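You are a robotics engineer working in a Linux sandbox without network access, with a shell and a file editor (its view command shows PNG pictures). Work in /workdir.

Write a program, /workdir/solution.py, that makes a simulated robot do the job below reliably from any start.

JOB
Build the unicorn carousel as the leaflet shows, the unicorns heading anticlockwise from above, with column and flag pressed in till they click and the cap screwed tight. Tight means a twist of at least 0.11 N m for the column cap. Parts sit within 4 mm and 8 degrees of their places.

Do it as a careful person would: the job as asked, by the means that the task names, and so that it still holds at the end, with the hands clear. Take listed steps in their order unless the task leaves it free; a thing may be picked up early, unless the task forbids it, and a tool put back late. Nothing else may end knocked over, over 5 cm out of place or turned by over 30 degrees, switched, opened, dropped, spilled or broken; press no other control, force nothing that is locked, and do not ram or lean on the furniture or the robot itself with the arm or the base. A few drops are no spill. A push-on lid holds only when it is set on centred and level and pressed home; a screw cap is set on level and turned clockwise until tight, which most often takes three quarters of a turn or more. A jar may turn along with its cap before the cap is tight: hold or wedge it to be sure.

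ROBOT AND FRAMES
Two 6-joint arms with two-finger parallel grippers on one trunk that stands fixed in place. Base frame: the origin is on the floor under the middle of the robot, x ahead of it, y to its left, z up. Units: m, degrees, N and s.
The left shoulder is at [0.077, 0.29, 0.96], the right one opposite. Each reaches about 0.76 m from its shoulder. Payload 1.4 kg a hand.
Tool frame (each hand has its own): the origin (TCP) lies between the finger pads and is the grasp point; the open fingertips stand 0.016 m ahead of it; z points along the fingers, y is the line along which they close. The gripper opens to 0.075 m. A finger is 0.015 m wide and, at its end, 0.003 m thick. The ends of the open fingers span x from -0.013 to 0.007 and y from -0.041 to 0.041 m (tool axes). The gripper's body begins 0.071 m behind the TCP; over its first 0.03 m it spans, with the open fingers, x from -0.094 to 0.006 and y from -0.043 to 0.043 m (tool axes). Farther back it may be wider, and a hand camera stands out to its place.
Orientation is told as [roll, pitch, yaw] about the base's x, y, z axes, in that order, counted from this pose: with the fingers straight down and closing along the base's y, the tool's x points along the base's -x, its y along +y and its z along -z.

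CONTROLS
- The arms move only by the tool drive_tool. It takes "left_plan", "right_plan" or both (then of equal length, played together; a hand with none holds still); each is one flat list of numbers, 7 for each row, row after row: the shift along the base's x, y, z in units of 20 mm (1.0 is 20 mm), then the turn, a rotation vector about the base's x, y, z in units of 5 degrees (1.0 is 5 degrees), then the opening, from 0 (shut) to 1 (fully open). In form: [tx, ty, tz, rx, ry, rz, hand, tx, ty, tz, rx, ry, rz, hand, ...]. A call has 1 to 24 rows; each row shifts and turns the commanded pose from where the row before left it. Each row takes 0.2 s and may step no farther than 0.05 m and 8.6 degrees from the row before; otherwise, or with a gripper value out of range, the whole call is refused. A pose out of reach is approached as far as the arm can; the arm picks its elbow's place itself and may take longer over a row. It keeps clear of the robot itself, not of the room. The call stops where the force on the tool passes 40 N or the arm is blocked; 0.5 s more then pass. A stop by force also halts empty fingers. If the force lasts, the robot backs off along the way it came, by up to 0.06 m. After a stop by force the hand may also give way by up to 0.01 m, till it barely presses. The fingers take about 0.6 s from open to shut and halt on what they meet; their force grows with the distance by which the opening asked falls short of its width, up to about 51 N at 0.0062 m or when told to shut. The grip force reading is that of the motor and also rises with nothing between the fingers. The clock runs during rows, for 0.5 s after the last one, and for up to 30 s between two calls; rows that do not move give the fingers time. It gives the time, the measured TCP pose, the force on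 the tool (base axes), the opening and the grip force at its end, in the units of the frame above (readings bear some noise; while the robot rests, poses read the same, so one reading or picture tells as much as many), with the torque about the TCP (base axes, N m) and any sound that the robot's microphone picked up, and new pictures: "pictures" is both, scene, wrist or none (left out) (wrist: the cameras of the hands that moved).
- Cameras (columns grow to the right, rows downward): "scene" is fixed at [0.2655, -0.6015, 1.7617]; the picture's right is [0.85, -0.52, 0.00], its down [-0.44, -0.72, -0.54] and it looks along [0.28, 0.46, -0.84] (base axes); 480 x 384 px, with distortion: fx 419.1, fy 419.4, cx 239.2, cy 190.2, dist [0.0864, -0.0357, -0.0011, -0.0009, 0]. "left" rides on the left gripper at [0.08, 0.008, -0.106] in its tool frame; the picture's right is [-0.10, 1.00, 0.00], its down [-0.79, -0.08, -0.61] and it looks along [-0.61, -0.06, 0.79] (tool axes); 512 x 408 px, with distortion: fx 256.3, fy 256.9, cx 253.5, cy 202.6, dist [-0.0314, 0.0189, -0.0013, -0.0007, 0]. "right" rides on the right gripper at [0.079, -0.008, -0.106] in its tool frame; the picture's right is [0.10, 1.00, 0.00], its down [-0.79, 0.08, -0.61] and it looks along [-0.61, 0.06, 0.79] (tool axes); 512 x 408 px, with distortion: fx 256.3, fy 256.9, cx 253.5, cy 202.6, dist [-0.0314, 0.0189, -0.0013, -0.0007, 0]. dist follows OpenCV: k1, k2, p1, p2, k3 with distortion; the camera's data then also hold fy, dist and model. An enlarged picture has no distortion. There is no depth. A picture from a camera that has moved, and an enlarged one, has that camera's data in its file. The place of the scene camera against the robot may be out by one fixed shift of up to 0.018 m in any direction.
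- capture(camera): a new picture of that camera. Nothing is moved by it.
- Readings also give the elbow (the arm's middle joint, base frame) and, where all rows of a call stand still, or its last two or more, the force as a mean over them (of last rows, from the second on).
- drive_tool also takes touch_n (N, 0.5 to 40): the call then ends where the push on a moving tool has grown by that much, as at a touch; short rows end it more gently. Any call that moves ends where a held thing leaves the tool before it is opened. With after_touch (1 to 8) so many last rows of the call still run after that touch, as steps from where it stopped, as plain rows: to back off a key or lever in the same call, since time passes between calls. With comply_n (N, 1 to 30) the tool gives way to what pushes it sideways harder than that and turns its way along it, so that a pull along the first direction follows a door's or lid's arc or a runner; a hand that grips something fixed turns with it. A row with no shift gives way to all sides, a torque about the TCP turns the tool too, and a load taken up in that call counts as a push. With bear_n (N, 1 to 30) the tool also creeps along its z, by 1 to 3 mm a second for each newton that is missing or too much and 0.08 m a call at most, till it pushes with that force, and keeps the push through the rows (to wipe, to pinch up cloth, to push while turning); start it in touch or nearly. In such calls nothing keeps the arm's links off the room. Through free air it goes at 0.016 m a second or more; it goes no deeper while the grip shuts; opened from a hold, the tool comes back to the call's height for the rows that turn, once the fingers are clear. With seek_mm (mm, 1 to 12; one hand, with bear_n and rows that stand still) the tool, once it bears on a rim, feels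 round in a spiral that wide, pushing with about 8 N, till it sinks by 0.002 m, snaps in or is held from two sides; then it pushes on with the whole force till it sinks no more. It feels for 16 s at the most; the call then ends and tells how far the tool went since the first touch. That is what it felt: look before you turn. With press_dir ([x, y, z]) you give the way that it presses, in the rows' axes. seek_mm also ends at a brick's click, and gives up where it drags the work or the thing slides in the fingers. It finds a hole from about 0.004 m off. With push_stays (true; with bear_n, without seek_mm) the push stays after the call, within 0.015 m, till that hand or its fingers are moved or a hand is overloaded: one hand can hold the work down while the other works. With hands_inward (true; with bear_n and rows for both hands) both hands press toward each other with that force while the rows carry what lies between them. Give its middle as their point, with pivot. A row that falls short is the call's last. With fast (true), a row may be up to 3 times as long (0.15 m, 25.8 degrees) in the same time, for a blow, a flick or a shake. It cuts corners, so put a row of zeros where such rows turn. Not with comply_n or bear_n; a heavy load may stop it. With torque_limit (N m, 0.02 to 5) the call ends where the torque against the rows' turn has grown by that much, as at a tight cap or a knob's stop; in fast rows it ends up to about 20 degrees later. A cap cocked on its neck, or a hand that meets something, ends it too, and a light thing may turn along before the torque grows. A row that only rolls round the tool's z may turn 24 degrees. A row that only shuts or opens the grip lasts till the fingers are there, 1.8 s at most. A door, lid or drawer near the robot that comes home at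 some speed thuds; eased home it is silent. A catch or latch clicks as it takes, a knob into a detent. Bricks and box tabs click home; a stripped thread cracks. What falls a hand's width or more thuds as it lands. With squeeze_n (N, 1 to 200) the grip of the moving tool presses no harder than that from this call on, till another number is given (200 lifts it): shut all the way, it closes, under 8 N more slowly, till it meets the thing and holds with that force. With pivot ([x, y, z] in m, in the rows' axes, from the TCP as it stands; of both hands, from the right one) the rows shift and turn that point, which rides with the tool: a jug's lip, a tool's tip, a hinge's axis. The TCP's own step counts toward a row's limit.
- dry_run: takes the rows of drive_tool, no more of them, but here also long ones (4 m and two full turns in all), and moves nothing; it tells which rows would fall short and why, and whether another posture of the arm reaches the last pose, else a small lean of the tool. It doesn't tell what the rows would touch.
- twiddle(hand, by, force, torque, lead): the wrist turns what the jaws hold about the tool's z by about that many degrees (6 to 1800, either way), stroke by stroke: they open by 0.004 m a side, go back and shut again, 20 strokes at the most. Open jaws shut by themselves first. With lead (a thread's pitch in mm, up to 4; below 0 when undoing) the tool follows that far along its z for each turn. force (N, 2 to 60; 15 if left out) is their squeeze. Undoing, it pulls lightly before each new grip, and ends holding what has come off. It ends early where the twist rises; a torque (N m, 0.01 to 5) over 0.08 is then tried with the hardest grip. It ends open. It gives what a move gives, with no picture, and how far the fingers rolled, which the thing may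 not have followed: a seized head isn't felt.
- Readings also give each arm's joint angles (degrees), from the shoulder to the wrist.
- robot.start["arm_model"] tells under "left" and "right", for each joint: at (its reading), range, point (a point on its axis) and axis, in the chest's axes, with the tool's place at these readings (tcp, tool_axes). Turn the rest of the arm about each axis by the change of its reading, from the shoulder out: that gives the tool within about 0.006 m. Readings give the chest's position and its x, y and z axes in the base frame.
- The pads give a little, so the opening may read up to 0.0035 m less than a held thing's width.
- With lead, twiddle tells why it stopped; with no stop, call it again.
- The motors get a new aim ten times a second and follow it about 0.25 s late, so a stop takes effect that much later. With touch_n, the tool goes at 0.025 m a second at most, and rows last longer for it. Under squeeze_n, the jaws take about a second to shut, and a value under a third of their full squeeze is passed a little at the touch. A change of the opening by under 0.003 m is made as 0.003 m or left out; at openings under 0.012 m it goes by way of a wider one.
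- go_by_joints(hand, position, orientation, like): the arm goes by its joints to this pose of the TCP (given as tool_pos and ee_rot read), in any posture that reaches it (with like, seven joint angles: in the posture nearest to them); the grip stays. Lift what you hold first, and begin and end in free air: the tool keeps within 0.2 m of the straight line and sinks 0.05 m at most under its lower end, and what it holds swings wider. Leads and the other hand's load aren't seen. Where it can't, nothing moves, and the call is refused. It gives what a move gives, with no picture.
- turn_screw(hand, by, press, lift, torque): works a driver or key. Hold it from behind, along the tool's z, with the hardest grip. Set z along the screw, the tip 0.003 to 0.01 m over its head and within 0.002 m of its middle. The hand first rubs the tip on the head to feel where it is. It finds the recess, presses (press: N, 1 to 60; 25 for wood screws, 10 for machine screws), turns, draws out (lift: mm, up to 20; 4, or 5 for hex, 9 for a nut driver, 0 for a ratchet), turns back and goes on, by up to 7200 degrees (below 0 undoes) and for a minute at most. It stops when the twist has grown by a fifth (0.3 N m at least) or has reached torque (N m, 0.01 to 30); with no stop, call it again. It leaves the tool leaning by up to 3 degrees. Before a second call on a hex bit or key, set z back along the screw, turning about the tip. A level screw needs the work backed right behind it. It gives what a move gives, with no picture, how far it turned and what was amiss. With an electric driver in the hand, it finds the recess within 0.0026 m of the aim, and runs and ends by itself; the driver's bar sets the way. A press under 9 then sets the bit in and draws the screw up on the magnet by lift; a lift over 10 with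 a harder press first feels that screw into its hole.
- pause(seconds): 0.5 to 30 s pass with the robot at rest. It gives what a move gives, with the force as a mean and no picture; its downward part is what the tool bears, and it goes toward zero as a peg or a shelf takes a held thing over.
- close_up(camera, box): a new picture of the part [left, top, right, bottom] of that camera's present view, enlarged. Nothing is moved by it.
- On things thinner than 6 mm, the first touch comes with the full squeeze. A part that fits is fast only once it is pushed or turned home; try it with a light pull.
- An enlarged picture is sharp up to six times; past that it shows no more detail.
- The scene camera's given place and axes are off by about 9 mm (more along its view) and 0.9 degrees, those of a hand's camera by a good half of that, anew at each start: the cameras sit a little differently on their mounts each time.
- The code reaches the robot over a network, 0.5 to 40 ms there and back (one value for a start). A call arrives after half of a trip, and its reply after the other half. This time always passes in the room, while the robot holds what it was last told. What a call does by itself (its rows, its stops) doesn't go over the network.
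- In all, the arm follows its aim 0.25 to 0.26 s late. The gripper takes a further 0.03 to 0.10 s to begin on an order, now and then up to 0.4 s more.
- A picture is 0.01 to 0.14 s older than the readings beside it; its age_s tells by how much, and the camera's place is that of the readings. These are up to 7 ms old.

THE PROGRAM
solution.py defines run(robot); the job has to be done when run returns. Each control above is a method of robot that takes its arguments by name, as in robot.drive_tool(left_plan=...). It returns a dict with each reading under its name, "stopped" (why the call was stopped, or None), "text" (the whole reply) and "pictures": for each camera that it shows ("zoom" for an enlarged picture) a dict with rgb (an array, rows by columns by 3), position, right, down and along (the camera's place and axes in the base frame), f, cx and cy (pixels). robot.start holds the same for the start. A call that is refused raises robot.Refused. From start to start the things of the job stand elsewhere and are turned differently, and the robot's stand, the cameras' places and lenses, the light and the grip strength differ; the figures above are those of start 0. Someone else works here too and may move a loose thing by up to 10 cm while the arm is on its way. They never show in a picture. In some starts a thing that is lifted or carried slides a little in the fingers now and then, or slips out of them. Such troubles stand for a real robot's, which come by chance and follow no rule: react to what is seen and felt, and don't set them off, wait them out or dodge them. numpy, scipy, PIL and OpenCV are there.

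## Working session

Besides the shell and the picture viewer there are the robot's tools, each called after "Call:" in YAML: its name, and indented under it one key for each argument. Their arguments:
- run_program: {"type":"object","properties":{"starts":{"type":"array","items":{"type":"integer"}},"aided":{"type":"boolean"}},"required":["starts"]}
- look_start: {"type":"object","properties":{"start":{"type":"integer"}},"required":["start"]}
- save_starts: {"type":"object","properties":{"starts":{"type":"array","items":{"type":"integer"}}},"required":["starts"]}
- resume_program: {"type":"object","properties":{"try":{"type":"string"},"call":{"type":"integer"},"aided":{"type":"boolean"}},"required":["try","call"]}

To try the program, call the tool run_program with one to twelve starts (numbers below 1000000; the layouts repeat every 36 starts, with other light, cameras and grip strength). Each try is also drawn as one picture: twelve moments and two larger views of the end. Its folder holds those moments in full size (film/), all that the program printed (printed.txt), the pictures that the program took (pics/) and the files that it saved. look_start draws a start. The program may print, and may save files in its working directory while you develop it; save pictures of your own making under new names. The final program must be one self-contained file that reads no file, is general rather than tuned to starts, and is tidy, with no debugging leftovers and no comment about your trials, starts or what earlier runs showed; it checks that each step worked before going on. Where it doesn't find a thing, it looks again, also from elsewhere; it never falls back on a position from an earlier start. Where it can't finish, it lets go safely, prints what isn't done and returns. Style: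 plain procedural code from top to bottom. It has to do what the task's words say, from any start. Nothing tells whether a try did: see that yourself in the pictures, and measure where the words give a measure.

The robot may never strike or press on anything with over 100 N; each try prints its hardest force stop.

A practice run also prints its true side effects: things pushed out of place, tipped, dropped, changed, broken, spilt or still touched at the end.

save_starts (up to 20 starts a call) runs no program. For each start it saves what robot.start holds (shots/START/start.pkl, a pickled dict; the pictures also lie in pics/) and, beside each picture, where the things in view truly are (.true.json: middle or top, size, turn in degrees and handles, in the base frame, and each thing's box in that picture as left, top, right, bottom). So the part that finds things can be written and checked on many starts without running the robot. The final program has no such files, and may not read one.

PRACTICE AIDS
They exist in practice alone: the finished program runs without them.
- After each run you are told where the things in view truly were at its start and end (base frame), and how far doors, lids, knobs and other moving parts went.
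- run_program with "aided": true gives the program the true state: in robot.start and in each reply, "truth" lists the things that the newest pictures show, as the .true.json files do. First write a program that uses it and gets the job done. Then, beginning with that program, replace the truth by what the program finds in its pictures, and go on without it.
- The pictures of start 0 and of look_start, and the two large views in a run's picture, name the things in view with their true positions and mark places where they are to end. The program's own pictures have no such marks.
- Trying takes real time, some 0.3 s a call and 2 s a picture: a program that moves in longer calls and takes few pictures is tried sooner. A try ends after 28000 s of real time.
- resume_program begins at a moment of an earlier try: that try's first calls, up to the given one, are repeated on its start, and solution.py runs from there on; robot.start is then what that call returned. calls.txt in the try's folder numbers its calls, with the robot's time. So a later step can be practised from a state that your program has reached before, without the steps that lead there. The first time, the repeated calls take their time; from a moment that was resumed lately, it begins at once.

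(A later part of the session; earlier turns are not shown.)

```bash
cd /workdir; cat src/90_steps* src/99_run*
```

```text
# ------------------------------------------------------------------------------------ the steps

def job_for(kind, carrier, hole=(0, 0), yaw=0.0):
    return {"kind": kind, "carrier": carrier,
            "seat": shift(*np.r_[hole, FITS[kind].seated] * MM) @ turn(Z, yaw)}


def offer(kind):
    """A loose part of this kind and, for each arm, grasps of it with their costs.

    Grasps that it takes a stopover to get are among them, at a price.
    """
    loose = [thing for thing in things_of(kind) if not thing["placed"]]
    thing = min(loose, key=lambda thing: norm(middle_of(thing) - middle_of(carousel()[0])))
    holds, costs = [rows[:400] for rows in fitting_grasps(kind)]
    takes = [ways_to_take(arm, thing) for arm in WORLD["arms"]]
    return thing, [(arm, np.r_[own, holds], np.r_[own_costs, costs + 6])
                   for arm, (own, _, own_costs) in zip(WORLD["arms"], takes)]


def choose(jobs):
    """The job that is best done next, the part for it and the spin that the deck needs first."""
    if "pole" not in (jobs[0]["kind"], jobs[0]["carrier"]["kind"]):
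        return jobs[0], things_of(jobs[0]["kind"])[0], 0
    offers = {kind: offer(kind) for kind in sorted({job["kind"] for job in jobs})}
    best = (np.inf, 0, jobs[0])
    for spin in sorted(np.arange(-170, 181, 17.0) * DEG, key=abs):
        price = 1.5 * (spin != 0) + abs(spin) / (150 * DEG)
        if price + 1 > best[0]:
            break
        spin_model(spin)
        for job in jobs:
            thing, ways = offers[job["kind"]]
            for arm, holds, costs in ways:
                found = ways_to_put(arm, job["kind"], holds, costs, goal_for(job), all_but(thing))
                for *_, cost in found[2:3]:               # a rare way might not be found again
                    best = min(best, (cost + price, spin, job), key=lambda option: option[0])
        spin_model(-spin)
    say("choose", best[2]["kind"], f"{best[0]:.1f}", dg(best[1]))  #D
    return best[2], offers[best[2]["kind"]][0], best[1]


def put(job, thing):
    """Take a part, unless a hand has it already, set it on its carrier and let it go."""
    arm = holder_of(thing) or fetch(thing, goal_for(job))["arm"]
    thing["on its way"] = True
    bring(arm, job)
    say(arm["side"], dg(posture(arm)))  #D
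    has_poles = any(pole["placed"] for pole in things_of("pole"))
    look(arm, mouth_of(thing), (3, 3), 21 if has_poles else 45)
    if is_missing(job["carrier"]):
        raise Trouble(f"the pole for the {job['kind']} is not to be seen")
    if job["kind"] == "canopy":
        aim(arm, job)
    else:
        engage(arm, job)
        (thread if job["carrier"]["kind"] == "pole" else seat)(arm, job)
    let_go(arm, thing)
    return arm


def is_missing(carrier):
    """Whether this is a pole that the last pictures should have shown, but did not."""
    return carrier["kind"] == "pole" and sum(carrier["points"]) > 50 and share_of([carrier]) < 0.35


def holder_of(thing):
    return next((arm for arm in WORLD["arms"] if arm["held"] is thing), None)


def find_on_carrier(job, thing, pictures):
    """Look for a part that was let go at its seat, then higher up; tells whether it is there."""
    way, scores = FITS[job["kind"]], []
    looked(pictures, pictures[0]["arm"], thing, "on", job)  #D
    poses = [target_for(job, thing, height) for height in np.arange(way.seated, way.clear + 2, 2)]
    for thing["pose"] in poses:
        scores.append(colour_share(pictures, thing))
    for thing["pose"] in (poses[0], poses[np.argmax(scores)], poses[-1]):
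        study(pictures, thing, (2, 4), 9)
        share, colours = share_of([thing]), colour_share(pictures, thing)
        say("ON", f"share {share:.2f} colours {colours:.2f} of {max(scores):.2f}", md(difference(thing["pose"], poses[0])))  #D
        if share > 0.4 and colours > max(0.2, 0.6 * max(scores)) and share + colours > 0.85:
            thing["sure"] = True
            return True
    return find_tipped(job, thing, pictures)


def find_tipped(job, thing, pictures):
    """Look for a part that hangs askew on its carrier's top; tells whether it is there."""
    way = FITS[job["kind"]]
    thing["pose"] = target_for(job, thing, way.meets - 3)
    for tilt in (10, 10, 5, 3):
        guesses = tipped(thing["pose"], way.mouth * MM * UP, tilt, 12)
        share = refine(thing, pictures, guesses, 4 * MM, (3, 5))
    colours, offset = colour_share(pictures, thing), offset_of(job, thing, way.meets)
    say("TIPPED", f"share {share:.2f} colours {colours:.2f}", offset, dg(lean(thing["pose"])))  #D
    thing["sure"] = share > 0.55 and colours > 0.4 and norm(offset / [1, 1, 2]) < 9
    return thing["sure"]


def is_home(job, thing):
    """Whether a part that was found on its carrier sits as it should."""
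    offset = offset_of(job, thing, FITS[job["kind"]].seated)
    spin = difference(thing["pose"], target_for(job, thing, FITS[job["kind"]].seated))[5]
    return (norm(offset[:2]) < 3.5 and abs(offset[2]) < 2.8 and abs(spin) < 5.5 * DEG
            and (job["kind"] not in CLICKING or WORLD["clicked"]))


def correct(job, thing):
    """Grip a part that is stuck on its carrier, or sits askew, and help it home."""
    way, height = FITS[job["kind"]], height_of(job, thing)
    plan = plan_transfer(thing, {"poses": target_for(job, thing, min(height, way.released))[None],
                                 "costs": np.zeros(1), "rise": 0.01})
    if plan is None:
        raise Trouble(f"the {job['kind']} is stuck out of reach")
    arm = grip(thing, plan)
    watch(arm, thing, mouth_of(thing), [])
    askew = lean(thing["pose"], job["carrier"]["pose"][:3, 2]) > 6 * DEG
    anew = height > way.meets - (12 if askew else 2)
    if anew:
        glide(arm, shift(z=max(way.meets + 5 - height, 5) * MM) @ tool_now(arm))
        look(arm, mouth_of(thing), (3, 3), 9)
        (aim if job["kind"] == "canopy" else engage)(arm, job)
    if way.forces:
        seat(arm, job)
    elif job["kind"] != "canopy" or not anew:
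        lower(arm, job, max(way.seated + 1, min(height - 10, way.released)))
    let_go(arm, thing)
    return arm


def view_carousel(thing=None):
    """Pictures from two sides of the carousel, which may have been moved, taken by a free hand.

    A thing that may be sitting on it is taken to hide what is behind, if its colours show.
    """
    base, centre = carousel()[0], carry(carousel()[0]["pose"], 0.08 * UP)
    arm = min(WORLD["arms"], key=lambda arm: bool(arm["held"]) + norm(arm["stand"][:3, 3] - centre))
    park(other(arm))
    points = (carry(thing["pose"], thing["shape"]["corners"][::3]) if thing
              else centre + circle(0.06, 0, 8))
    postures = viewpoints(arm, centre, 0.13, (0.3, 0.48), (20, 50))
    pictures = [snap(arm, centre, 0.15)
                for _ in tour(arm, postures, points, all_but(thing), 2, 0.42)]
    if thing:
        thing["sure"] = colour_share(pictures, thing) > 0.5
    try:
        study(pictures, None, None, 45)
    except Trouble:
        home = base["home"]
        base["home"] = carousel_move(pictures) @ home
        try:
            study(pictures, None, None, 45)
        except Trouble:
            base["pose"] = base["home"] = home
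            ride()
            raise
    return pictures


def carousel_move(pictures):
    """The shift over the table that lays the carousel's widest part best on its colours."""
    mark = [one for one in carousel() if one["kind"] in ("base", "deck", "canopy")][-1]
    moves = shift(*lattice(*[np.arange(-0.12, 0.121, 0.004)] * 2).T)
    for one in carousel():
        one["sure"] = False
    scores = support(pictures, evidence(pictures, mark), mark["shape"], moves @ mark["pose"]).sum(1)
    for one in carousel():
        one["sure"] = True
    say("carousel moved", mm(moves[scores.argmax()][:3, 3]))  #D
    return moves[scores.argmax()]


def would_stay(job, thing):
    """Whether a held part is far enough on its carrier to be let go."""
    return is_engaged(job, thing) and (job["kind"] != "pole" or height_of(job, thing) < 8)


def free_hands(job=None):
    """After a mishap, draw both hands back. A part that is still held well is lifted clear.

    One that is already on its carrier is let go instead: it might jam and lift that, too.
    """
    for arm in sorted(WORLD["arms"], key=lambda arm: -tool_now(arm)[2, 3]):
        thing = arm["held"]
        if thing and holds_well(arm) and job and not would_stay(job, thing):
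            near_by = norm(offset_of(job, thing, FITS[job["kind"]].seated)[:2]) < 25
            rise = (FITS[job["kind"]].clear + 14 - height_of(job, thing)) * MM if near_by else 0
            glide(arm, shift(z=max(rise, 0.01)) @ tool_now(arm))
        elif thing:
            let_go(arm, thing)
        elif room(arm, posture(arm)[None])[0] < 0.02:
            set_jaws(arm, max(arm["opening"], arm["width"] + 0.012))
            draw_back(arm, WORLD["things"])


def lay_aside(arm):
    """Set the held part down in a free place, or else where it was taken from."""
    thing, (source, hold) = arm["held"], arm["taken"]
    place = way_on(arm, anywhere(free_places(thing)))
    if place is None:
        arm["grip"], place = inv(hold), shift(z=3 * MM) @ source
    park(other(arm))
    set_down(arm, place)
    thing["on its way"] = False


def replace_pole(pole):
    """Put back a pole that has come out of its hole, and the straw that was on it."""
    parts = [pole] + riders(pole, *STRAWS)
    WORLD["built"] = [one for one in WORLD["built"] if not any(one is part for part in parts)]
    for part in parts:
        part.update({"placed": False, "sure": False, "on its way": False, "lean": np.eye(4),
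                     "pose": shift(*middle_of(part)[:2], TABLE)})
    for part in parts:
        locate(part)
        install([{key: part[key] for key in ("kind", "carrier", "seat")}])


def recover(job, thing, regrip):
    """Find out where things are after a mishap; tells whether the part is on its carrier."""
    free_hands(job)
    if holder_of(thing) and (regrip or is_squashed(holder_of(thing))):
        lay_aside(holder_of(thing))
    last, released = thing["pose"], thing.get("on its way") and not holder_of(thing)
    if released:
        thing.update(pose=target_for(job, thing, FITS[job["kind"]].seated), sure=False)
    pictures = view_carousel(thing if released else None)
    fallen = is_missing(job["carrier"]) and colour_share(pictures, job["carrier"]) < 0.3
    if released:
        if not fallen and find_on_carrier(job, thing, pictures):
            return True
        thing["pose"] = shift(z=TABLE + 0.02 - carry(last, thing["shape"]["middle"])[2]) @ last
    if holder_of(thing) and fallen:
        lay_aside(holder_of(thing))
    if not holder_of(thing):
        locate(thing)
        thing["on its way"] = False
    if fallen:
        say("POLE LOST")  #D
        replace_pole(job["carrier"])
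    return False


def install(jobs):
    """Put on a part for each of these jobs and check it; after a mishap, try again."""
    while jobs:
        job, thing, spin = choose(jobs)
        way = FITS[job["kind"]]
        say("PUT", job["kind"], f"real {_tm.time() - _DBG['t0']:.0f}", "MB", __import__("resource").getrusage(0).ru_maxrss // 1024)  #D
        on_carrier, mishap = False, None
        WORLD["clicked"] &= job["kind"] not in CLICKING
        for attempt in range(9):
            try:
                if mishap:
                    on_carrier, mishap = recover(job, thing, attempt % 3 != 1), None
                    if on_carrier and is_home(job, thing):
                        break
                    spin = 0 if on_carrier or holder_of(thing) else choose([job])[2]
                if spin:
                    spin_deck(spin)
                arm = (correct if on_carrier else put)(job, thing)
                thing["pose"] = target_for(job, thing, way.seated)
                pictures = both_views(arm, thing, middle_of(thing))
                if find_on_carrier(job, thing, pictures) and is_home(job, thing):
                    break
                raise Trouble(f"the {job['kind']} is not in its place")
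            except Trouble as trouble:
                mishap = trouble
                report(trouble)
        else:
            raise mishap
        attach(thing, job)
        jobs = [one for one in jobs if one is not job]
        if _DBG.get("save"): save_world(f"w{len(WORLD['built']):02d}")  #D


def make_room():
    """Move the parts that could not be taken beside the finished carousel farther off."""
    base = carousel()[0]["pose"]
    for thing in things_of(*STRAWS, "canopy", "cap", "crown", "flag"):
        finished = new_thing("carousel", base)
        cost = min(ways_to_take(arm, thing)[2].min(initial=np.inf) for arm in WORLD["arms"])
        WORLD["things"] = all_but(finished)
        say("room", thing["kind"], f"{cost:.1f}")  #D
        if cost > 4.5 and norm(middle_of(thing) - base[:3, 3]) < 0.25:
            places = free_places(thing)
            places = places[norm(places[:, :2, 3] - base[:2, 3], axis=1) > 0.24]
            try:
                plan = fetch(thing, anywhere(places))
                set_down(plan["arm"], plan["target"])
            except Trouble as trouble:
                report(trouble)
                free_hands()
            locate(thing)


def tighten():
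    for attempt in range(4):
        try:
            if attempt:
                free_hands()
                view_carousel()
            return screw_cap(attempt)
        except Trouble as trouble:
            mishap = trouble
            report(trouble)
    raise mishap


def stand_poles():
    deck = things_of("deck")[0]
    install([job_for("pole", deck, hole, 90 * DEG * (k + 1)) for k, hole in enumerate(HOLES)])


def thread_on_poles(*kinds):
    """One part on each pole, the kinds by turns, so that like ones stand opposite."""
    poles = sorted(things_of("pole"), key=lambda pole: bearing(pole["seat"][:3, 3]))
    install([job_for(kinds[k % 2], pole) for k, pole in enumerate(poles)])


def put_on(kind, carrier):
    install([job_for(kind, things_of(carrier)[0])])
STEPS = [("finding the parts", take_stock),
         ("making room", make_room),
         ("the bearing disc", put_on, "disc", "base"),
         ("the deck", put_on, "deck", "base"),
         ("the column", put_on, "column", "deck"),
         ("the poles", stand_poles),
         ("the straws", thread_on_poles, *STRAWS),
         ("the unicorns", thread_on_poles, *UNICORNS),
         ("the canopy", put_on, "canopy", "column"),
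         ("the cap", put_on, "cap", "column"),
         ("screwing the cap tight", tighten),
         ("checking the unicorns' headings", check_headings),
         ("the crown", put_on, "crown", "column"),
         ("the flag", put_on, "flag", "cap"),
         ("checking the headings again", check_headings)]


def leave():
    """Lay down what is still held and draw the arms back."""
    for arm in WORLD["arms"]:
        try:
            if arm["held"] and holds_well(arm):
                lay_aside(arm)
            free_hands()
            park(arm)
        except Trouble as trouble:
            print(f"The {arm['side']} arm stays where it is: {trouble}.")


def run(robot):
    arms = [new_arm("left", 1, robot.start), new_arm("right", -1, robot.start)]
    WORLD.update(robot=robot, arms=arms)
    take_readings(robot.start)
    first = resumed(robot)  #D
    for number, (_, step, *arguments) in enumerate(STEPS):
        if number < first: continue  #D
        try:
            step(*arguments)
            if _DBG.get("save"): save_world(f"s{number + 1:02d}")  #D
        except Exception as trouble:                      # whatever it is, the hands must let go
            __import__("traceback").print_exc()  #D
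            left = ", ".join(name for name, *_ in STEPS[number:])
            print(f"Stopped, because {trouble}. Not done: {left}.")
            break
    else:
        print("The carousel is built.")
    leave()
    if _DBG.get("save"): save_world("end")  #D
```

```bash
cd /workdir; grep -n -E "screwing|twists|cap at|EVENT|MISHAP|pinch|press" runs/078_start27/log.txt | sed -n '/screwing/,$p' | cut -c1-220 | head -90
```

```text
874:[943|1659] screwing left 3.7 19 70.0
876:[948|1674] pinch [39.  -4.1 -6.4][-0.13  0.07  0.25] 26.7
878:[956|1689] cap at 155.2
879:[977|1720] twists 3:111 6:74 9:87 12:111 15:115 18:134 43.5
881:[980|1726] cap at 155.6
882:[988|1742] twists 3:16 6:20 9:-48 12:10 15:11 18:-1 31.5
884:[992|1750] pinch [ 0.2 -1.5 -1.5][-0.16 -0.22  0.38] 15.9
886:[993|1750] cap at 155.1
887:[999|1762] EVENT left ['heard: pop']
888:[1003|1770] twists 3:13 6:38 9:8 12:34 15:15 18:-32 31.5
889:[1004|1772] EVENT left ['heard: snap']
891:[1007|1778] pinch [ 0.2 -1.5 -1.6][-0.45 -0.1   0.55] 15.9
893:[1008|1778] cap at 154.1
894:[1011|1784] EVENT left ['heard: pop']
895:[1016|1794] twists 3:10 6:36 9:20 12:29 15:-3 18:-0 31.5
896:[1017|1796] EVENT left ['heard: snap']
898:[1020|1802] pinch [ 0.4 -1.2 -1.5][-0.39 -0.16  0.57] 15.9
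900:[1021|1802] cap at 153.6
901:[1024|1808] EVENT left ['heard: pop']
902:[1029|1818] twists 3:43 6:18 9:13 12:-11 15:-6 18:41 31.5
904:[1033|1826] pinch [ 0.5 -0.9 -1.5][-0.33 -0.18  0.59] 15.9
906:[1034|1826] cap at 152.6
907:[1040|1843] press 19 [-0.09  8.24  5.58 10.33 -5.49  0.01] False [ 0.1   0.9  -0.6  -0.08 -0.12  0.01]
908:[1045|1854] press 21 [-0.1   9.09  6.12 11.29 -6.25  0.04] False [-0.4  -1.2   1.9  -0.15 -0.14  0.01]
909:[1049|1864] press 24 [-0.12 10.44  7.05 12.9  -7.17 -0.  ] False [ 2.   -1.6  -0.2  -0.07 -0.14  0.01]
910:[1054|1875] press 27 [-0.13 11.68  7.86 14.17 -8.55  0.1 ] False [ 0.3  -0.2  -0.6  -0.05 -0.19  0.03]
911:[1055|1877] MISHAP the column does not click in again
914:[1065|1900] screwing right 6.0 19 70.0
916:[1069|1912] pinch [34.4  7.3 -8.1][-0.93 -0.55  0.25] 28.5
918:[1079|1932] cap at 152.4
919:[1083|1941] press 19 [ 0.12  8.22  5.56 10.49  6.   -0.04] False [ 0.1   0.4   0.    0.14 -0.06 -0.03]
920:[1088|1952] press 21 [ 0.13  9.08  6.15 11.73  6.4   0.07] False [-1.8   0.4  -1.1   0.1  -0.04 -0.04]
921:[1093|1964] press 24 [ 0.15 10.37  6.99 13.11  7.75 -0.07] False [-1.3   0.9   0.7   0.09 -0.11 -0.02]
922:[1098|1975] press 27 [ 0.17 11.67  7.88 14.75  8.77  0.03] False [ 0.5   1.7  -1.9   0.18 -0.05  0.02]
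923:[1099|1976] MISHAP the column does not click in again
926:[1109|1999] screwing right 5.7 19 70.0
928:[1113|2010] pinch [ 36.4   4.4 -13.3][ 0.04  0.23 -0.01] 27.0
930:[1122|2029] cap at 152.6
931:[1127|2040] press 19 [ 0.12  8.22  5.55 10.48  5.98 -0.04] False [-1.   -0.4   0.6   0.04 -0.12 -0.03]
932:[1131|2049] press 21 [ 0.13  9.06  6.11 11.49  6.73 -0.06] False [ 1.8  -0.5   0.2   0.14 -0.12  0.  ]
933:[1136|2060] press 24 [ 0.15 10.36  7.01 13.33  7.37 -0.02] False [-0.4   1.2  -0.2   0.13 -0.11 -0.07]
934:[1141|2072] press 27 [ 0.17 11.65  7.89 15.14  8.01 -0.09] False [-0.3   0.3  -0.1   0.15 -0.14 -0.03]
935:[1142|2073] MISHAP the column does not click in again
939:[1152|2096] screwing right 11.3 19 70.0
941:[1156|2108] pinch [38.9 10.5 -6.8][-0.29 -0.33  0.03] 27.3
943:[1164|2124] cap at 152.7
944:[1170|2137] press 19 [ 0.12  8.16  5.52 10.4   6.09 -0.05] False [ 3.9   2.    0.2   0.08 -0.04  0.04]
945:[1175|2148] press 21 [ 0.13  9.01  6.08 11.22  7.15 -0.13] False [-0.5   0.7   0.5   0.11 -0.16  0.  ]
946:[1179|2158] press 24 [ 0.15 10.3   6.94 12.75  8.31 -0.13] False [-0.4   0.2  -0.6   0.13 -0.13 -0.03]
947:[1183|2168] press 27 [ 0.17 11.58  7.8  14.35  9.34 -0.14] False [-0.5   0.5  -0.1   0.06 -0.16 -0.07]
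948:[1184|2169] MISHAP the column does not click in again
```

```bash
cd /workdir; cat src/20_arm.py src/30_motion.py
```

```text
# ------------------------------------------------------------------------------------ arm model

JOINT_AXES = (Z, Y, Y, Y, X, Z)
JOINT_STEPS = [shift(*step) for step in [
    (0, 0, 0), (0.02, 0, 0), (0, 0, 0.264), (-0.06, 0, 0.245), (0, 0, 0.074), (0, 0, 0)]]
TOOL_STEP = np.array([0.044, 0.0, 0.1663])
LOWEST = np.array([-143, -80, 26, -83, -83, -113]) * DEG
HIGHEST = np.array([143, 112, 165, 83, 83, 113]) * DEG
RESERVE = 4.6 * DEG                                                 # left beyond these ranges
LINK_MASSES = [(1, 1.4, (0, 0, 0.13)), (2, 1.0, (-0.05, 0, 0.12)), (3, 0.45, (0, 0, 0.05)),
               (4, 0.35, (0, 0, 0.02)), (5, 0.65, (0, 0, 0.07))]
STIFFNESS = np.array([80, 80, 80, 20, 10, 10])                      # N m per radian
FRICTION = np.array([0.35, 1.1, 0.7, 0.75, 0.5, 0.55]) * DEG        # lag behind the command
SCATTER = np.array([0.1, 0.18, 0.16, 0.15, 0.16, 0.15]) * DEG       # of where a joint stops
SAG = np.array([0, 0.05, 0, 0.35, 0.9, 0]) * DEG                    # per N m, unseen by the motors
PLAY = np.array([0.16, 0.05, 0.03, 0.04, 0.08, 0.07]) * DEG
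JAW = 0.075


def link_frames(root, joints):
    """The frames of the six links and of the tool."""
    frames = [root]
    for i, axis in enumerate(JOINT_AXES):
        frames.append(frames[-1] @ JOINT_STEPS[i] @ turn(axis, joints[..., i]))
    return np.stack(frames[1:] + [frames[-1] @ shift(*TOOL_STEP)], -3)


def tool_pose(root, joints):
    return link_frames(root, joints)[..., 6, :, :]


def solve_joints(root, tool):
    """Joint angles for tool poses; NaN where they are out of reach."""
    wrist = inv(root) @ tool @ shift(*-TOOL_STEP)
    swing = bearing(wrist[..., :3, 3])
    flat = turn(Z, -swing) @ wrist
    pitch = wrapped(np.arctan2(flat[..., 0, 2], flat[..., 2, 2]) - np.pi / 2) + np.pi / 2
    out = flat[..., 0, 3] - 0.02 - 0.074 * np.sin(pitch)
    high = flat[..., 2, 3] - 0.074 * np.cos(pitch)
    upper, fore = 0.264, np.hypot(0.06, 0.245)
    cosine = (out ** 2 + high ** 2 - upper ** 2 - fore ** 2) / (2 * upper * fore)
    bend = np.arccos(np.where(abs(cosine) <= 1, cosine, np.nan))
    shoulder = np.arctan2(out, high) - np.arctan2(fore * np.sin(bend), upper + fore * cosine)
    elbow = bend + np.arctan2(0.06, 0.245)
    return np.stack([swing, shoulder, elbow, pitch - shoulder - elbow,
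                     np.arcsin(np.clip(-flat[..., 1, 2], -1, 1)),
                     np.arctan2(flat[..., 1, 0], flat[..., 1, 1])], -1)


def leeway(joints):
    """How far the joints are from the ends of their ranges; negative if out of reach."""
    return np.nan_to_num(np.minimum(joints - LOWEST, HIGHEST - joints), nan=-1).min(-1)


def jacobian(frames, point):
    """How a point that rides on the tool shifts and turns with each joint."""
    axes = np.stack([frames[..., i, :3, axis] for i, axis in enumerate(JOINT_AXES)], -2)
    shifts = np.cross(axes, point[..., None, :] - frames[..., :6, :3, 3])
    return np.swapaxes(np.concatenate([shifts, axes], -1), -1, -2)


def weight_torques(joints):
    frames = link_frames(np.eye(4), joints)
    return sum(-9.81 * mass * jacobian(frames, carry(frames[..., link, :, :], centre))[..., 2, :]
               * (np.arange(6) <= link) for link, mass, centre in LINK_MASSES)


def bent(arm, joints):
    """By how much the links stand off from what the motors read."""
    return arm["offset"] + arm["sag"] * weight_torques(joints)


def posture(arm):
    return arm["read"] + bent(arm, arm["read"]) - arm["play"] * arm["slack"]


def tool_now(arm):
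    return tool_pose(arm["root"], posture(arm))


def other(arm):
    return next(one for one in WORLD["arms"] if one is not arm)


def read_tool(reply, side):
    pose = shift(*reply[side + "_tool_pos"])
    pose[:3, :3] = Rotation.from_euler("xyz", reply[side + "_ee_rot"], degrees=True).as_matrix()
    return pose @ turn(Y, np.pi)


def read_joints(arm, reply):
    """The motors' angles, refined by the tool pose, which is told with more digits."""
    told, flip = np.array(reply[arm["side"] + "_joint angles"]), -arm["sign"]
    joints = np.array([flip * told[0], told[1], told[3], told[4],
                       flip * (told[5] - 90), flip * told[6]]) * DEG
    frames = link_frames(arm["stand"], joints)
    scale = np.repeat([0.1 * MM, 0.1 * DEG, 0.1 * DEG, 0.1 * DEG], 3)
    matrix = np.r_[jacobian(frames, frames[6, :3, 3]), np.eye(6)] / scale[:, None]
    error = np.r_[difference(read_tool(reply, arm["side"]), frames[6]), np.zeros(6)] / scale
    return joints + np.linalg.lstsq(matrix, error, rcond=None)[0]


def new_arm(side, sign, start):
    picture = start["pictures"][side]
    camera = standing(picture["position"], picture["along"], picture["right"])
    mount = inv(read_tool(start, side)) @ camera
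    stand = shift(0.06, 0.3 * sign, 0.96)
    arm = {"side": side, "sign": sign, "stand": stand, "root": stand, "mount": mount,
           "given mount": mount, "offset": np.zeros(6), "sag": SAG, "play": PLAY,
           "slack": np.zeros(6), "lag": np.array([-FRICTION, FRICTION]), "opening": JAW,
           "width": JAW, "held": None, "lost": False, "grip": np.eye(4),
           "lens": {key: picture[key] for key in ("f", "cx", "cy")},
           "grey": np.full(3, 125, np.float32), "size": np.array(picture["rgb"].shape[1::-1])}
    arm["read"] = read_joints(arm, start)
    arm["command"] = arm["read"].copy()
    return arm
# --------------------------------------------------------------------------------------- motion

def take_readings(reply):
    for arm in WORLD["arms"]:
        joints = read_joints(arm, reply)
        arm["slack"] = np.clip(arm["slack"] + (joints - arm["read"]) / arm["play"], -1, 1)
        arm["read"] = joints
        arm["width"] = reply[arm["side"] + "_grip_width"]
        arm["wrench"] = np.r_[reply[arm["side"] + "_force"], reply[arm["side"] + "_moment"]]
        arm["lost"] |= f"({arm['side']} hand): the held thing left" in reply.get("text", "")
        if arm["held"]:
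            arm["held"].update(pose=tool_now(arm) @ arm["grip"], squash=squash_in(arm))
    for sound in re.findall(r"\b(snap|pop)\b", reply.get("text", "")):
        WORLD["clicked"] = sound == "snap"
    WORLD["clock"] = reply["clock"]
    WORLD["reply"] = reply  #D


def squash_in(arm):
    """How the jaws press foam or a thin wall out of shape, in its own frame; a wall bulges."""
    thing, thin = arm["held"], arm["held"]["kind"] in THIN
    narrow = np.clip((arm["width"] / MM + 0.8 * thin) / HOLDS[thing["kind"]][0], 0.7, 1)
    narrow = narrow if thin or thing["kind"] in UNICORNS else 1
    bulge = narrow ** (-0.28 * thin)
    frame = standing(thing["shape"]["middle"], arm["grip"][1, :3], UP + 0.01)
    return frame @ np.diag([bulge, bulge, narrow, 1]) @ inv(frame)


def drive(arm, commands, **options):
    """Send joint commands, a row or more for each, and give the wrist time to come to rest."""
    if np.isnan(commands).any():
        raise Trouble(f"a place is out of the {arm['side']} arm's reach")
    joints, commands = [arm["command"]], [*commands, commands[-1], commands[-1]]
    for command in np.clip(commands, LOWEST - RESERVE, HIGHEST + RESERVE):
        step = difference(*tool_pose(arm["stand"], np.array([command, joints[-1]])))
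        count = int(max(norm(step[:3]) / 0.04, norm(step[3:]) / (7 * DEG),
                        abs(command - joints[-1]).max() / (9 * DEG))) + 1
        joints.extend(np.linspace(joints[-1], command, count + 1)[1:])
    poses = tool_pose(arm["stand"], np.array(joints))
    steps = difference(poses[1:], poses[:-1]) / np.repeat([0.02, 5 * DEG], 3)
    rows = np.c_[steps, np.full(len(steps), arm["opening"] / JAW)]
    for first in range(0, len(rows), 24):
        plan = rows[first:first + 24]
        reply = WORLD["robot"].drive_tool(**{arm["side"] + "_plan": plan.ravel().tolist()},
                                          **options)
        arm["command"] = joints[first + len(plan)]
        take_readings(reply)
        trace(arm, plan, reply)  #D
        if reply["stopped"]:
            other(arm)["command"] = other(arm)["read"].copy()
            command_anew(arm, reply)
            raise Stopped(f"the {arm['side']} arm was stopped")
        if "out of reach" in reply["text"]:
            command_anew(arm, reply)
            raise Trouble(f"the {arm['side']} arm fell short")


def command_anew(arm, reply):
    """Make the commanded pose, which is not known after a stop, the measured one."""
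    arm["command"] = arm["read"].copy()
    try:
        take_readings(WORLD["robot"].go_by_joints(
            hand=arm["side"], position=reply[arm["side"] + "_tool_pos"],
            orientation=reply[arm["side"] + "_ee_rot"], like=reply[arm["side"] + "_joint angles"]))
    except WORLD["robot"].Refused:
        say("go_by_joints refused")  #D
        pass


def lag_for(arm, way):
    """How far the command has to lead joints that move this way (+1 or -1), or rest (0)."""
    return arm["lag"].mean(0) + way * (arm["lag"][1] - arm["lag"][0]) / 2


def give_for(arm, joints, point, force, torque=(0, 0, 0)):
    """How far the command has to lead the joints to put a force on a point of the tool."""
    frames = link_frames(arm["root"], joints)
    torques = np.r_[force, torque] @ jacobian(frames, carry(frames[..., 6, :, :], point))
    return torques * (1 / STIFFNESS + arm["sag"])


def load_for(arm, joints):
    weight = WEIGHTS.get(arm["held"]["kind"], 0) if arm["held"] else 0
    return give_for(arm, joints, np.zeros(3), weight * UP) if weight else 0


def command_for(arm, joints, way):
    lead = arm["play"] * way + lag_for(arm, way) + load_for(arm, joints)
    return joints - bent(arm, joints) + lead


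def learn_lag(arm, way):
    """Update the lags of the joints that have just come to rest after moving this way."""
    lag = arm["command"] - arm["read"] - load_for(arm, posture(arm))
    error = np.clip(lag - lag_for(arm, way), -DEG, DEG) * abs(way)
    _DBG.setdefault("lags", []).append((arm["side"], arm["read"], way, lag, bool(arm["held"])))  #D
    arm["lag"] += error * np.array([0.35 - 0.15 * way, 0.35 + 0.15 * way])


def ways_along(path):
    """Which way each joint has last moved, at each of a path's postures after the first."""
    anchor, ways = path[0], [np.zeros(6)]
    for joints in path[1:]:
        moving = abs(joints - anchor) > 0.2 * DEG
        ways.append(np.where(moving, np.sign(joints - anchor), ways[-1]))
        anchor = np.where(moving, joints, anchor)
    return ways[1:]


def follow(arm, path, pace=0.035, learn=True):
    """Move through the postures of a path, gently at both ends; pace is the longest row."""
    path = np.vstack([posture(arm), path])
    if np.isnan(path).any():
        raise Trouble(f"a way is out of the {arm['side']} arm's reach")
    hops = difference(*[tool_pose(arm["root"], ends) for ends in (path[1:], path[:-1])])
    lengths = np.maximum(norm(hops[:, :3], axis=1), 0.3 * abs(np.diff(path, axis=0)).max(1))
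    marks = np.r_[0, np.cumsum(lengths + 1e-9)]
    count = int(marks[-1] / pace) + 3
    speed = np.minimum(np.minimum(np.arange(count) + 0.8, np.arange(count)[::-1] + 0.4), 2)
    where = np.cumsum(speed) / speed.sum() * marks[-1]
    rows = np.stack([np.interp(where, marks, column) for column in path.T], 1)
    ways = ways_along([path[0], *rows])
    drive(arm, [command_for(arm, row, way) for row, way in zip(rows, ways)])
    if learn:
        learn_lag(arm, ways[-1] * (ways[-1] * (path[-1] - rows[len(rows) // 2]) > 0.7 * DEG))


def line(arm, start, end):
    """The postures along a straight line between two tool poses."""
    step = difference(end, start)
    count = int(max(norm(step[:3]) / 0.01, norm(step[3:]) / (4 * DEG))) + 2
    poses = np.array([nudged(start, step * part) for part in np.linspace(0, 1, count)])
    joints = solve_joints(arm["root"], poses)
    if leeway(joints).min() < -3.5 * DEG:
        raise Trouble("a straight move is out of reach")
    return joints


def glide(arm, goal, pace=0.012, learn=True):
    follow(arm, line(arm, tool_now(arm), goal)[1:], pace, learn)


def gauge_for(shifts, turns, slant=(0, 0)):
    """A matrix that measures errors against tolerances in mm and degrees; up may be aslant."""
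    tolerances = np.diag(np.r_[np.broadcast_to(shifts, 3) * MM, np.broadcast_to(turns, 3) * DEG])
    tolerances[:2, 2] = tolerances[2, 2] * np.asarray(slant)
    return inv(tolerances)


def settle(arm, goal, point, gauge, tries):
    """Bring a point that rides on the tool precisely to where the goal pose puts it.

    Sticking joints cannot make small steps and stop with some scatter. So as few joints as
    will do are moved, each from a little way off, until the readings pass the gauge.
    """
    for _ in range(tries):
        joints = posture(arm)
        frames = link_frames(arm["root"], joints)
        here = frames[6] @ shift(*point)
        error = gauge @ difference(goal @ shift(*point), here)
        if abs(error).max() < 1:
            return
        effect = jacobian(frames, here[:3, 3])
        options = []
        for chosen in np.array(list(itertools.product((0, 1), repeat=6))[1:]):
            part = gauge @ effect * chosen
            change = np.linalg.solve(part.T @ part + np.eye(6) / (4 * DEG) ** 2, part.T @ error)
            cost = norm(error - part @ change) ** 2 + norm(part * SCATTER) ** 2
            options.append((cost, change, chosen))
        _, change, chosen = min(options, key=lambda option: option[0])
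        short = abs(change) < 0.6 * DEG
        rising = short & (abs(effect[2]) > 0.1)
        way = np.where(rising, -np.sign(effect[2]), np.sign(change)) * chosen
        end = command_for(arm, joints + change, way)
        start = np.where(short, command_for(arm, joints + change - way * 0.7 * DEG, -way),
                         command_for(arm, joints, way))
        start = np.where(chosen, start, end)
        drive(arm, [start] * (1 + short[chosen > 0].any())
              + [start + (end - start) * part for part in (0.45, 0.75, 0.92, 1)])
        if _DBG.get("settle"): say("    e", md(inv(gauge) @ error), "want", dg(change), "miss", dg(posture(arm) - joints - change), "lag", dg(arm["command"] - arm["read"]))  #D
        arm["slack"] = np.where(chosen, way, arm["slack"])
        learn_lag(arm, way)


def set_jaws(arm, opening, **options):
    arm["opening"] = float(np.clip(opening, 0, JAW))
    drive(arm, [arm["command"]], **options)
```

```bash
cd /workdir; sed -n '/^def press/,/^def let_go/p' src/80_handling.py; grep -n "column\|\"cap\"" src/45_parts.py; sed -n 874,912p runs/078_start27/log.txt | cut -c1-250; grep -n -i -E "pop|snap" runs/078_start27/printed.txt | head; tail -30 runs/078_start27/printed.txt | cut -c1-300
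```

```text
def press(arm, point, force):
    """Press down with a point of the tool for a moment. A stop of the arm only ends that."""
    rest, give = arm["command"], give_for(arm, posture(arm), point, -force * UP)
    try:
        drive(arm, [rest + give * part for part in (0.2, 0.5, 0.8, 1, 1, 1, 1, 0.7, 0.4, 0.15, 0)])
    except Stopped:
        pass
    say("press", force, dg(give), WORLD["clicked"], arm["wrench"])  #D


def seat(arm, job):
    """Push the held part home; the column and the flag have to click."""
    thing, way, clicks = arm["held"], FITS[job["kind"]], job["kind"] in CLICKING
    for force in way.forces:
        lower(arm, job, way.released, 1.5 if clicks else force)
        if clicks and not WORLD["clicked"]:
            press(arm, mouth_of(thing, arm["grip"]), force - 1.5)
        look(arm, mouth_of(thing), (2, 3))
        offset = offset_of(job, thing, way.released)
        say("seat", force, offset)  #D
        if WORLD["clicked"] if clicks else offset[2] < 2.5:
            return
    raise Trouble(f"the {job['kind']} does not go home")
56:    "column": joined(
80:    "cap": joined(
130:# The column's stripes are fitted, too, while it is held; a pink one lies round its x axis.
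132:SHAPES["column"]["in hand"] = joined(SHAPES["column"], {"lines": [
139:         "column": (44.2, 45, 105, 20),
147:         "cap": (32.2, 0, 12, 6),
150:WEIGHTS = {"deck": 2.0, "column": 0.7, "canopy": 0.6}
152:CLICKING = ("column", "flag")
154:THIN = ("column", "canopy", "cap", "crown")
162:        "column": Fit(18, 18, 33, 34, 0, (19, 21, 24, 27)),
169:        "cap": Fit(155.5, 155.5, 159, 159, 0, (0, 0.5, 1)),
173:ANCHORS = ("base", "deck", "column", "canopy", "cap")
175:LOOSENESS = {"pole": (0.4, (0.3, 0.3, 0.1)), "canopy": (0.5, 0.7), "cap": ((0.3, 0.3, 1.5), 0.5),
[943|1659] screwing left 3.7 19 70.0
[948|1674] sight right 0.82 0.76 [245] [167] [ 0.9 -0.2 -1.5][-0.14 -0.08  0.  ] [-0.2  0.3 31.7]
[948|1674] pinch [39.  -4.1 -6.4][-0.13  0.07  0.25] 26.7
[956|1689] sight left 0.76 0.60 [95] [158] [-1.1 -0.4 -0. ][ 0.09  0.03 -0.  ] [ 0.   0.1 63.9]
[956|1689] cap at 155.2
[977|1720] twists 3:111 6:74 9:87 12:111 15:115 18:134 43.5
[980|1726] sight left 0.81 0.58 [92] [157] [-1.  -1.   0.3][0.49 0.07 0.  ] [-0.1  0.4 64.3]
[980|1726] cap at 155.6
[988|1742] twists 3:16 6:20 9:-48 12:10 15:11 18:-1 31.5
[992|1750] sight right 0.82 0.81 [202] [125] [ 1.6 -0.9  0.4][-0.02  0.2   0.  ] [ 0.1 -0.2 31.7]
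[992|1750] pinch [ 0.2 -1.5 -1.5][-0.16 -0.22  0.38] 15.9
[993|1750] sight left 0.78 0.65 [94] [156] [-1.1 -0.7  0.2][ 0.06 -0.05  0.  ] [ 0.2  0.4 63.8]
[993|1750] cap at 155.1
[999|1762] EVENT left ['heard: pop']
[1003|1770] twists 3:13 6:38 9:8 12:34 15:15 18:-32 31.5
[1004|1772] EVENT left ['heard: snap']
[1007|1778] sight right 0.86 0.77 [216] [124] [ 0.1 -0.6  0.4][0.2  0.22 0.  ] [ 0.1 -0.2 31.7]
[1007|1778] pinch [ 0.2 -1.5 -1.6][-0.45 -0.1   0.55] 15.9
[1008|1778] sight left 0.79 0.62 [91] [156] [-0.8 -1.3 -0. ][0.12 0.09 0.  ] [-0.1  0.4 62.8]
[1008|1778] cap at 154.1
[1011|1784] EVENT left ['heard: pop']
[1016|1794] twists 3:10 6:36 9:20 12:29 15:-3 18:-0 31.5
[1017|1796] EVENT left ['heard: snap']
[1020|1802] sight right 0.88 0.81 [214] [124] [ 0.1 -0.2  0.3][0.18 0.18 0.  ] [ 0.1 -0.3 31.8]
[1020|1802] pinch [ 0.4 -1.2 -1.5][-0.39 -0.16  0.57] 15.9
[1021|1802] sight left 0.76 0.66 [91] [154] [-0.5 -1.2  0. ][ 0.37 -0.01  0.  ] [-0.5 -0.2 62.3]
[1021|1802] cap at 153.6
[1024|1808] EVENT left ['heard: pop']
[1029|1818] twists 3:43 6:18 9:13 12:-11 15:-6 18:41 31.5
[1033|1826] sight right 0.84 0.79 [215] [125] [ 0.3 -0.1  0.5][0.13 0.21 0.  ] [ 0.1 -0.2 31.8]
[1033|1826] pinch [ 0.5 -0.9 -1.5][-0.33 -0.18  0.59] 15.9
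[1034|1826] sight left 0.80 0.57 [92] [150] [-1.1 -1.   0.8][ 0.41  0.29 -0.  ] [-0.2  0.1 61.3]
[1034|1826] cap at 152.6
[1040|1843] press 19 [-0.09  8.24  5.58 10.33 -5.49  0.01] False [ 0.1   0.9  -0.6  -0.08 -0.12  0.01]
[1045|1854] press 21 [-0.1   9.09  6.12 11.29 -6.25  0.04] False [-0.4  -1.2   1.9  -0.15 -0.14  0.01]
[1049|1864] press 24 [-0.12 10.44  7.05 12.9  -7.17 -0.  ] False [ 2.   -1.6  -0.2  -0.07 -0.14  0.01]
[1054|1875] press 27 [-0.13 11.68  7.86 14.17 -8.55  0.1 ] False [ 0.3  -0.2  -0.6  -0.05 -0.19  0.03]
[1055|1877] MISHAP the column does not click in again
[1065|1900]   axle 0.83 0.84 [488 536] base [-0.9  0.6  1.2][-0.12 -0.06  0.  ] cam [ 0.   0.8 -0.8][-0.32  0.05  0.04] deck [-0.   -0.02]
At 748 s: the pole is not in its place.
At 1877 s: the column does not click in again.
At 1976 s: the column does not click in again.
At 2073 s: the column does not click in again.
At 2169 s: the column does not click in again.
Traceback (most recent call last):
  File "solution.py", line 3556, in run
    step(*arguments)
    ~~~~^^^^^^^^^^^^
  File "solution.py", line 3501, in tighten
    raise mishap
  File "solution.py", line 3497, in tighten
    return screw_cap(attempt)
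  File "solution.py", line 3059, in screw_cap
    click_again(arm, run)
    ~~~~~~~~~~~^^^^^^^^^^
  File "solution.py", line 3037, in click_again
    raise Trouble("the column does not click in again")
<run_path>.Trouble: the column does not click in again
Stopped, because the column does not click in again. Not done: screwing the cap tight, checking the unicorns' headings, the crown, the flag, checking the headings again.
```

```bash
cd /workdir; grep -l "heard: pop" runs/*/log.txt | while read f; do echo "$f: $(grep -E 'heard: (pop|snap)' $f | sed 's/EVENT//' | tr -d "'" | tr '\n' ' ' | cut -c1-400)"; done; echo; for r in runs/07[0-8]_*; do echo "$r $(grep -E 'screwing (left|right)' $r/log.txt | tr '\n' ' ')"; done
```

```text
runs/049_start5/log.txt: [29|1988]  left [heard: pop] 
runs/054_start3/log.txt: [294|620]  right [heard: snap] [306|649]  right [heard: pop] 
runs/058_start3/log.txt: [287|622]  right [heard: snap] [1342|2428]  left [heard: pop, stopped in row 4 (right hand): the held thing left the tool; the commanded pose is now the measured one] 
runs/078_start27/log.txt: [278|550]  right [heard: snap] [999|1762]  left [heard: pop] [1004|1772]  left [heard: snap] [1011|1784]  left [heard: pop] [1017|1796]  left [heard: snap] [1024|1808]  left [heard: pop] 

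runs/070_start11 
runs/070_start18 
runs/071_start38 
runs/071_start46 
runs/071_start47 [982|2301] screwing left 3.3 25 60.0 
runs/071_start50 [997|2141] screwing left 3.0 25 70.0 
runs/071_start51 
runs/071_start54 
runs/072_start38 
runs/072_start40 [887|1799] screwing left 3.2 25 60.0 [1047|2105] screwing left 4.2 25 60.0 
runs/072_start45 [877|1642] screwing left 3.3 25 70.0 
runs/072_start46 [922|1769] screwing left 3.2 25 60.0 
runs/072_start51 [819|1557] screwing left 3.3 37 10.0 
runs/072_start54 
runs/073_start39 
runs/073_start42 [1087|1972] screwing right 3.2 25 60.0 
runs/073_start48 [1342|2483] screwing left 3.2 25 60.0 
runs/073_start49 [818|1561] screwing left 3.2 25 70.0 
runs/073_start53 [950|1695] screwing right 3.3 25 70.0 
runs/073_start54 [1109|2038] screwing right 2.8 37 10.0 
runs/074_start20 [774|1496] screwing right 3.6 25 60.0 
runs/074_start21 [810|1552] screwing left 3.2 25 60.0 
runs/074_start22 
runs/074_start23 [837|1614] screwing left 3.1 25 60.0 
runs/074_start24 [817|1524] screwing right 3.6 25 60.0 
runs/074_start25 
runs/075_start22 
runs/076_start22 
runs/077_start25 
runs/078_start26 [1024|1987] screwing left 3.4 25 70.0 
runs/078_start27 [943|1659] screwing left 3.7 19 70.0 [1065|1900] screwing right 6.0 19 70.0 [1109|1999] screwing right 5.7 19 70.0 [1152|2096] screwing right 11.3 19 70.0 
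runs/078_start28 [819|1530] screwing left 3.1 25 60.0 
runs/078_start29 [780|1490] screwing left 3.1 25 60.0 
runs/078_start30 
runs/078_start31 [799|1492] screwing left 3.2 25 70.0 
```

```bash
cd /workdir; for r in runs/06[5-9]_* runs/07*_*; do l=$(grep -E "^(Stopped|The carousel is built)" $r/printed.txt | sed 's/Not done: \([^,]*\),.*/Not done: \1/' | cut -c1-150); n=$(grep -c "^At " $r/printed.txt); echo "$(basename $r) [$n] $l"; done
```

```text
065_start10 [0] Stopped, because the crown is not to be found. Not done: finding the parts
065_start4 [0] Stopped, because the right arm fell short. Not done: screwing the cap tight
065_start7 [0] The carousel is built.
065_start8 [0] The carousel is built.
066_start4 [0] 
067_start10 [0] The carousel is built.
067_start11 [0] Stopped, because no posture for the left arm to go to. Not done: finding the parts
067_start12 [0] Stopped, because the short straw is not to be found. Not done: the straws
067_start13 [0] Stopped, because the canopy is not to be found. Not done: the canopy
067_start14 [0] 
067_start15 [0] Stopped, because the pole is not where it was. Not done: the poles
067_start2 [0] Stopped, because no posture for the left arm to go to. Not done: finding the parts
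067_start4 [0] 
068_start12 [0] The carousel is built.
068_start13 [0] The carousel is built.
068_start16 [0] The carousel is built.
068_start17 [0] The carousel is built.
068_start18 [0] Stopped, because the column has to be taken in another way. Not done: the column
069_start11 [0] Stopped, because the hand is not holding the fallen unicorn properly. Not done: the unicorns
069_start15 [0] The carousel is built.
069_start18 [0] Stopped, because the hand is not holding the purple unicorn properly. Not done: the unicorns
069_start19 [0] The carousel is built.
069_start2 [0] Stopped, because the hand is not holding the fallen unicorn properly. Not done: the unicorns
069_start4 [0] The carousel is built.
070_start11 [0] The carousel is built.
070_start18 [0] The carousel is built.
071_start38 [0] Stopped, because the white unicorn is not to be found. Not done: the unicorns
071_start46 [0] Stopped, because the carousel is not as it was. Not done: the unicorns
071_start47 [0] The carousel is built.
071_start50 [0] The carousel is built.
071_start51 [0] Stopped, because the purple unicorn is not to be found. Not done: the unicorns
071_start54 [0] 
072_start38 [0] Stopped, because the pole is not to be found. Not done: the poles
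072_start40 [0] 
072_start45 [0] 
072_start46 [0] 
072_start51 [0] 
072_start54 [0] Stopped, because the short straw cannot be taken or pushed. Not done: the straws
073_start39 [0] Stopped, because the carousel is not as it was. Not done: the poles
073_start42 [0] The carousel is built.
073_start48 [0] The carousel is built.
073_start49 [0] The carousel is built.
073_start53 [0] The carousel is built.
073_start54 [0] The carousel is built.
074_start20 [2] The carousel is built.
074_start21 [1] The carousel is built.
074_start22 [9] Stopped, because the left arm was stopped. Not done: the unicorns
074_start23 [3] The carousel is built.
074_start24 [0] The carousel is built.
074_start25 [0] Stopped, because the disc is not to be found. Not done: finding the parts
075_start22 [9] Stopped, because the white unicorn is not where it was. Not done: u.
076_start22 [0] The carousel is built.
077_start25 [1] The carousel is built.
078_start26 [5] The carousel is built.
078_start27 [5] Stopped, because the column does not click in again. Not done: screwing the cap tight
078_start28 [0] The carousel is built.
078_start29 [1] The carousel is built.
078_start30 [9] Stopped, because the short straw is not to be found. Not done: the straws
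078_start31 [3] Stopped, because the right arm fell short. Not done: checking the unicorns' headings
```

```bash
cd /workdir; cat runs/07[2348]_*/printed.txt | grep "^At " | sed 's/At [0-9]* s: //' | sort | uniq -c | sort -rn | head -50
```

```text
      7 the short straw is not to be found.
      4 there is no clear way for the right arm.
      4 the column does not click in again.
      3 the left arm was stopped.
      2 the pole does not go home.
      2 the hand is not holding the short straw properly.
      2 the hand is not holding the fallen unicorn properly.
      2 the cap is not where it was.
      1 the short straw is not to be seen in the hand.
      1 the right arm was stopped.
      1 the right arm fell short.
      1 the pole is not in its place.
      1 the left arm fell short.
      1 the hand is not holding the white unicorn properly.
      1 the hand is not holding the flag properly.
      1 the fallen unicorn is not where it was.
      1 the fallen unicorn cannot be taken.
      1 the column is not in its place.
      1 the carousel is not as it was.
      1 the canopy is not in its place.
```

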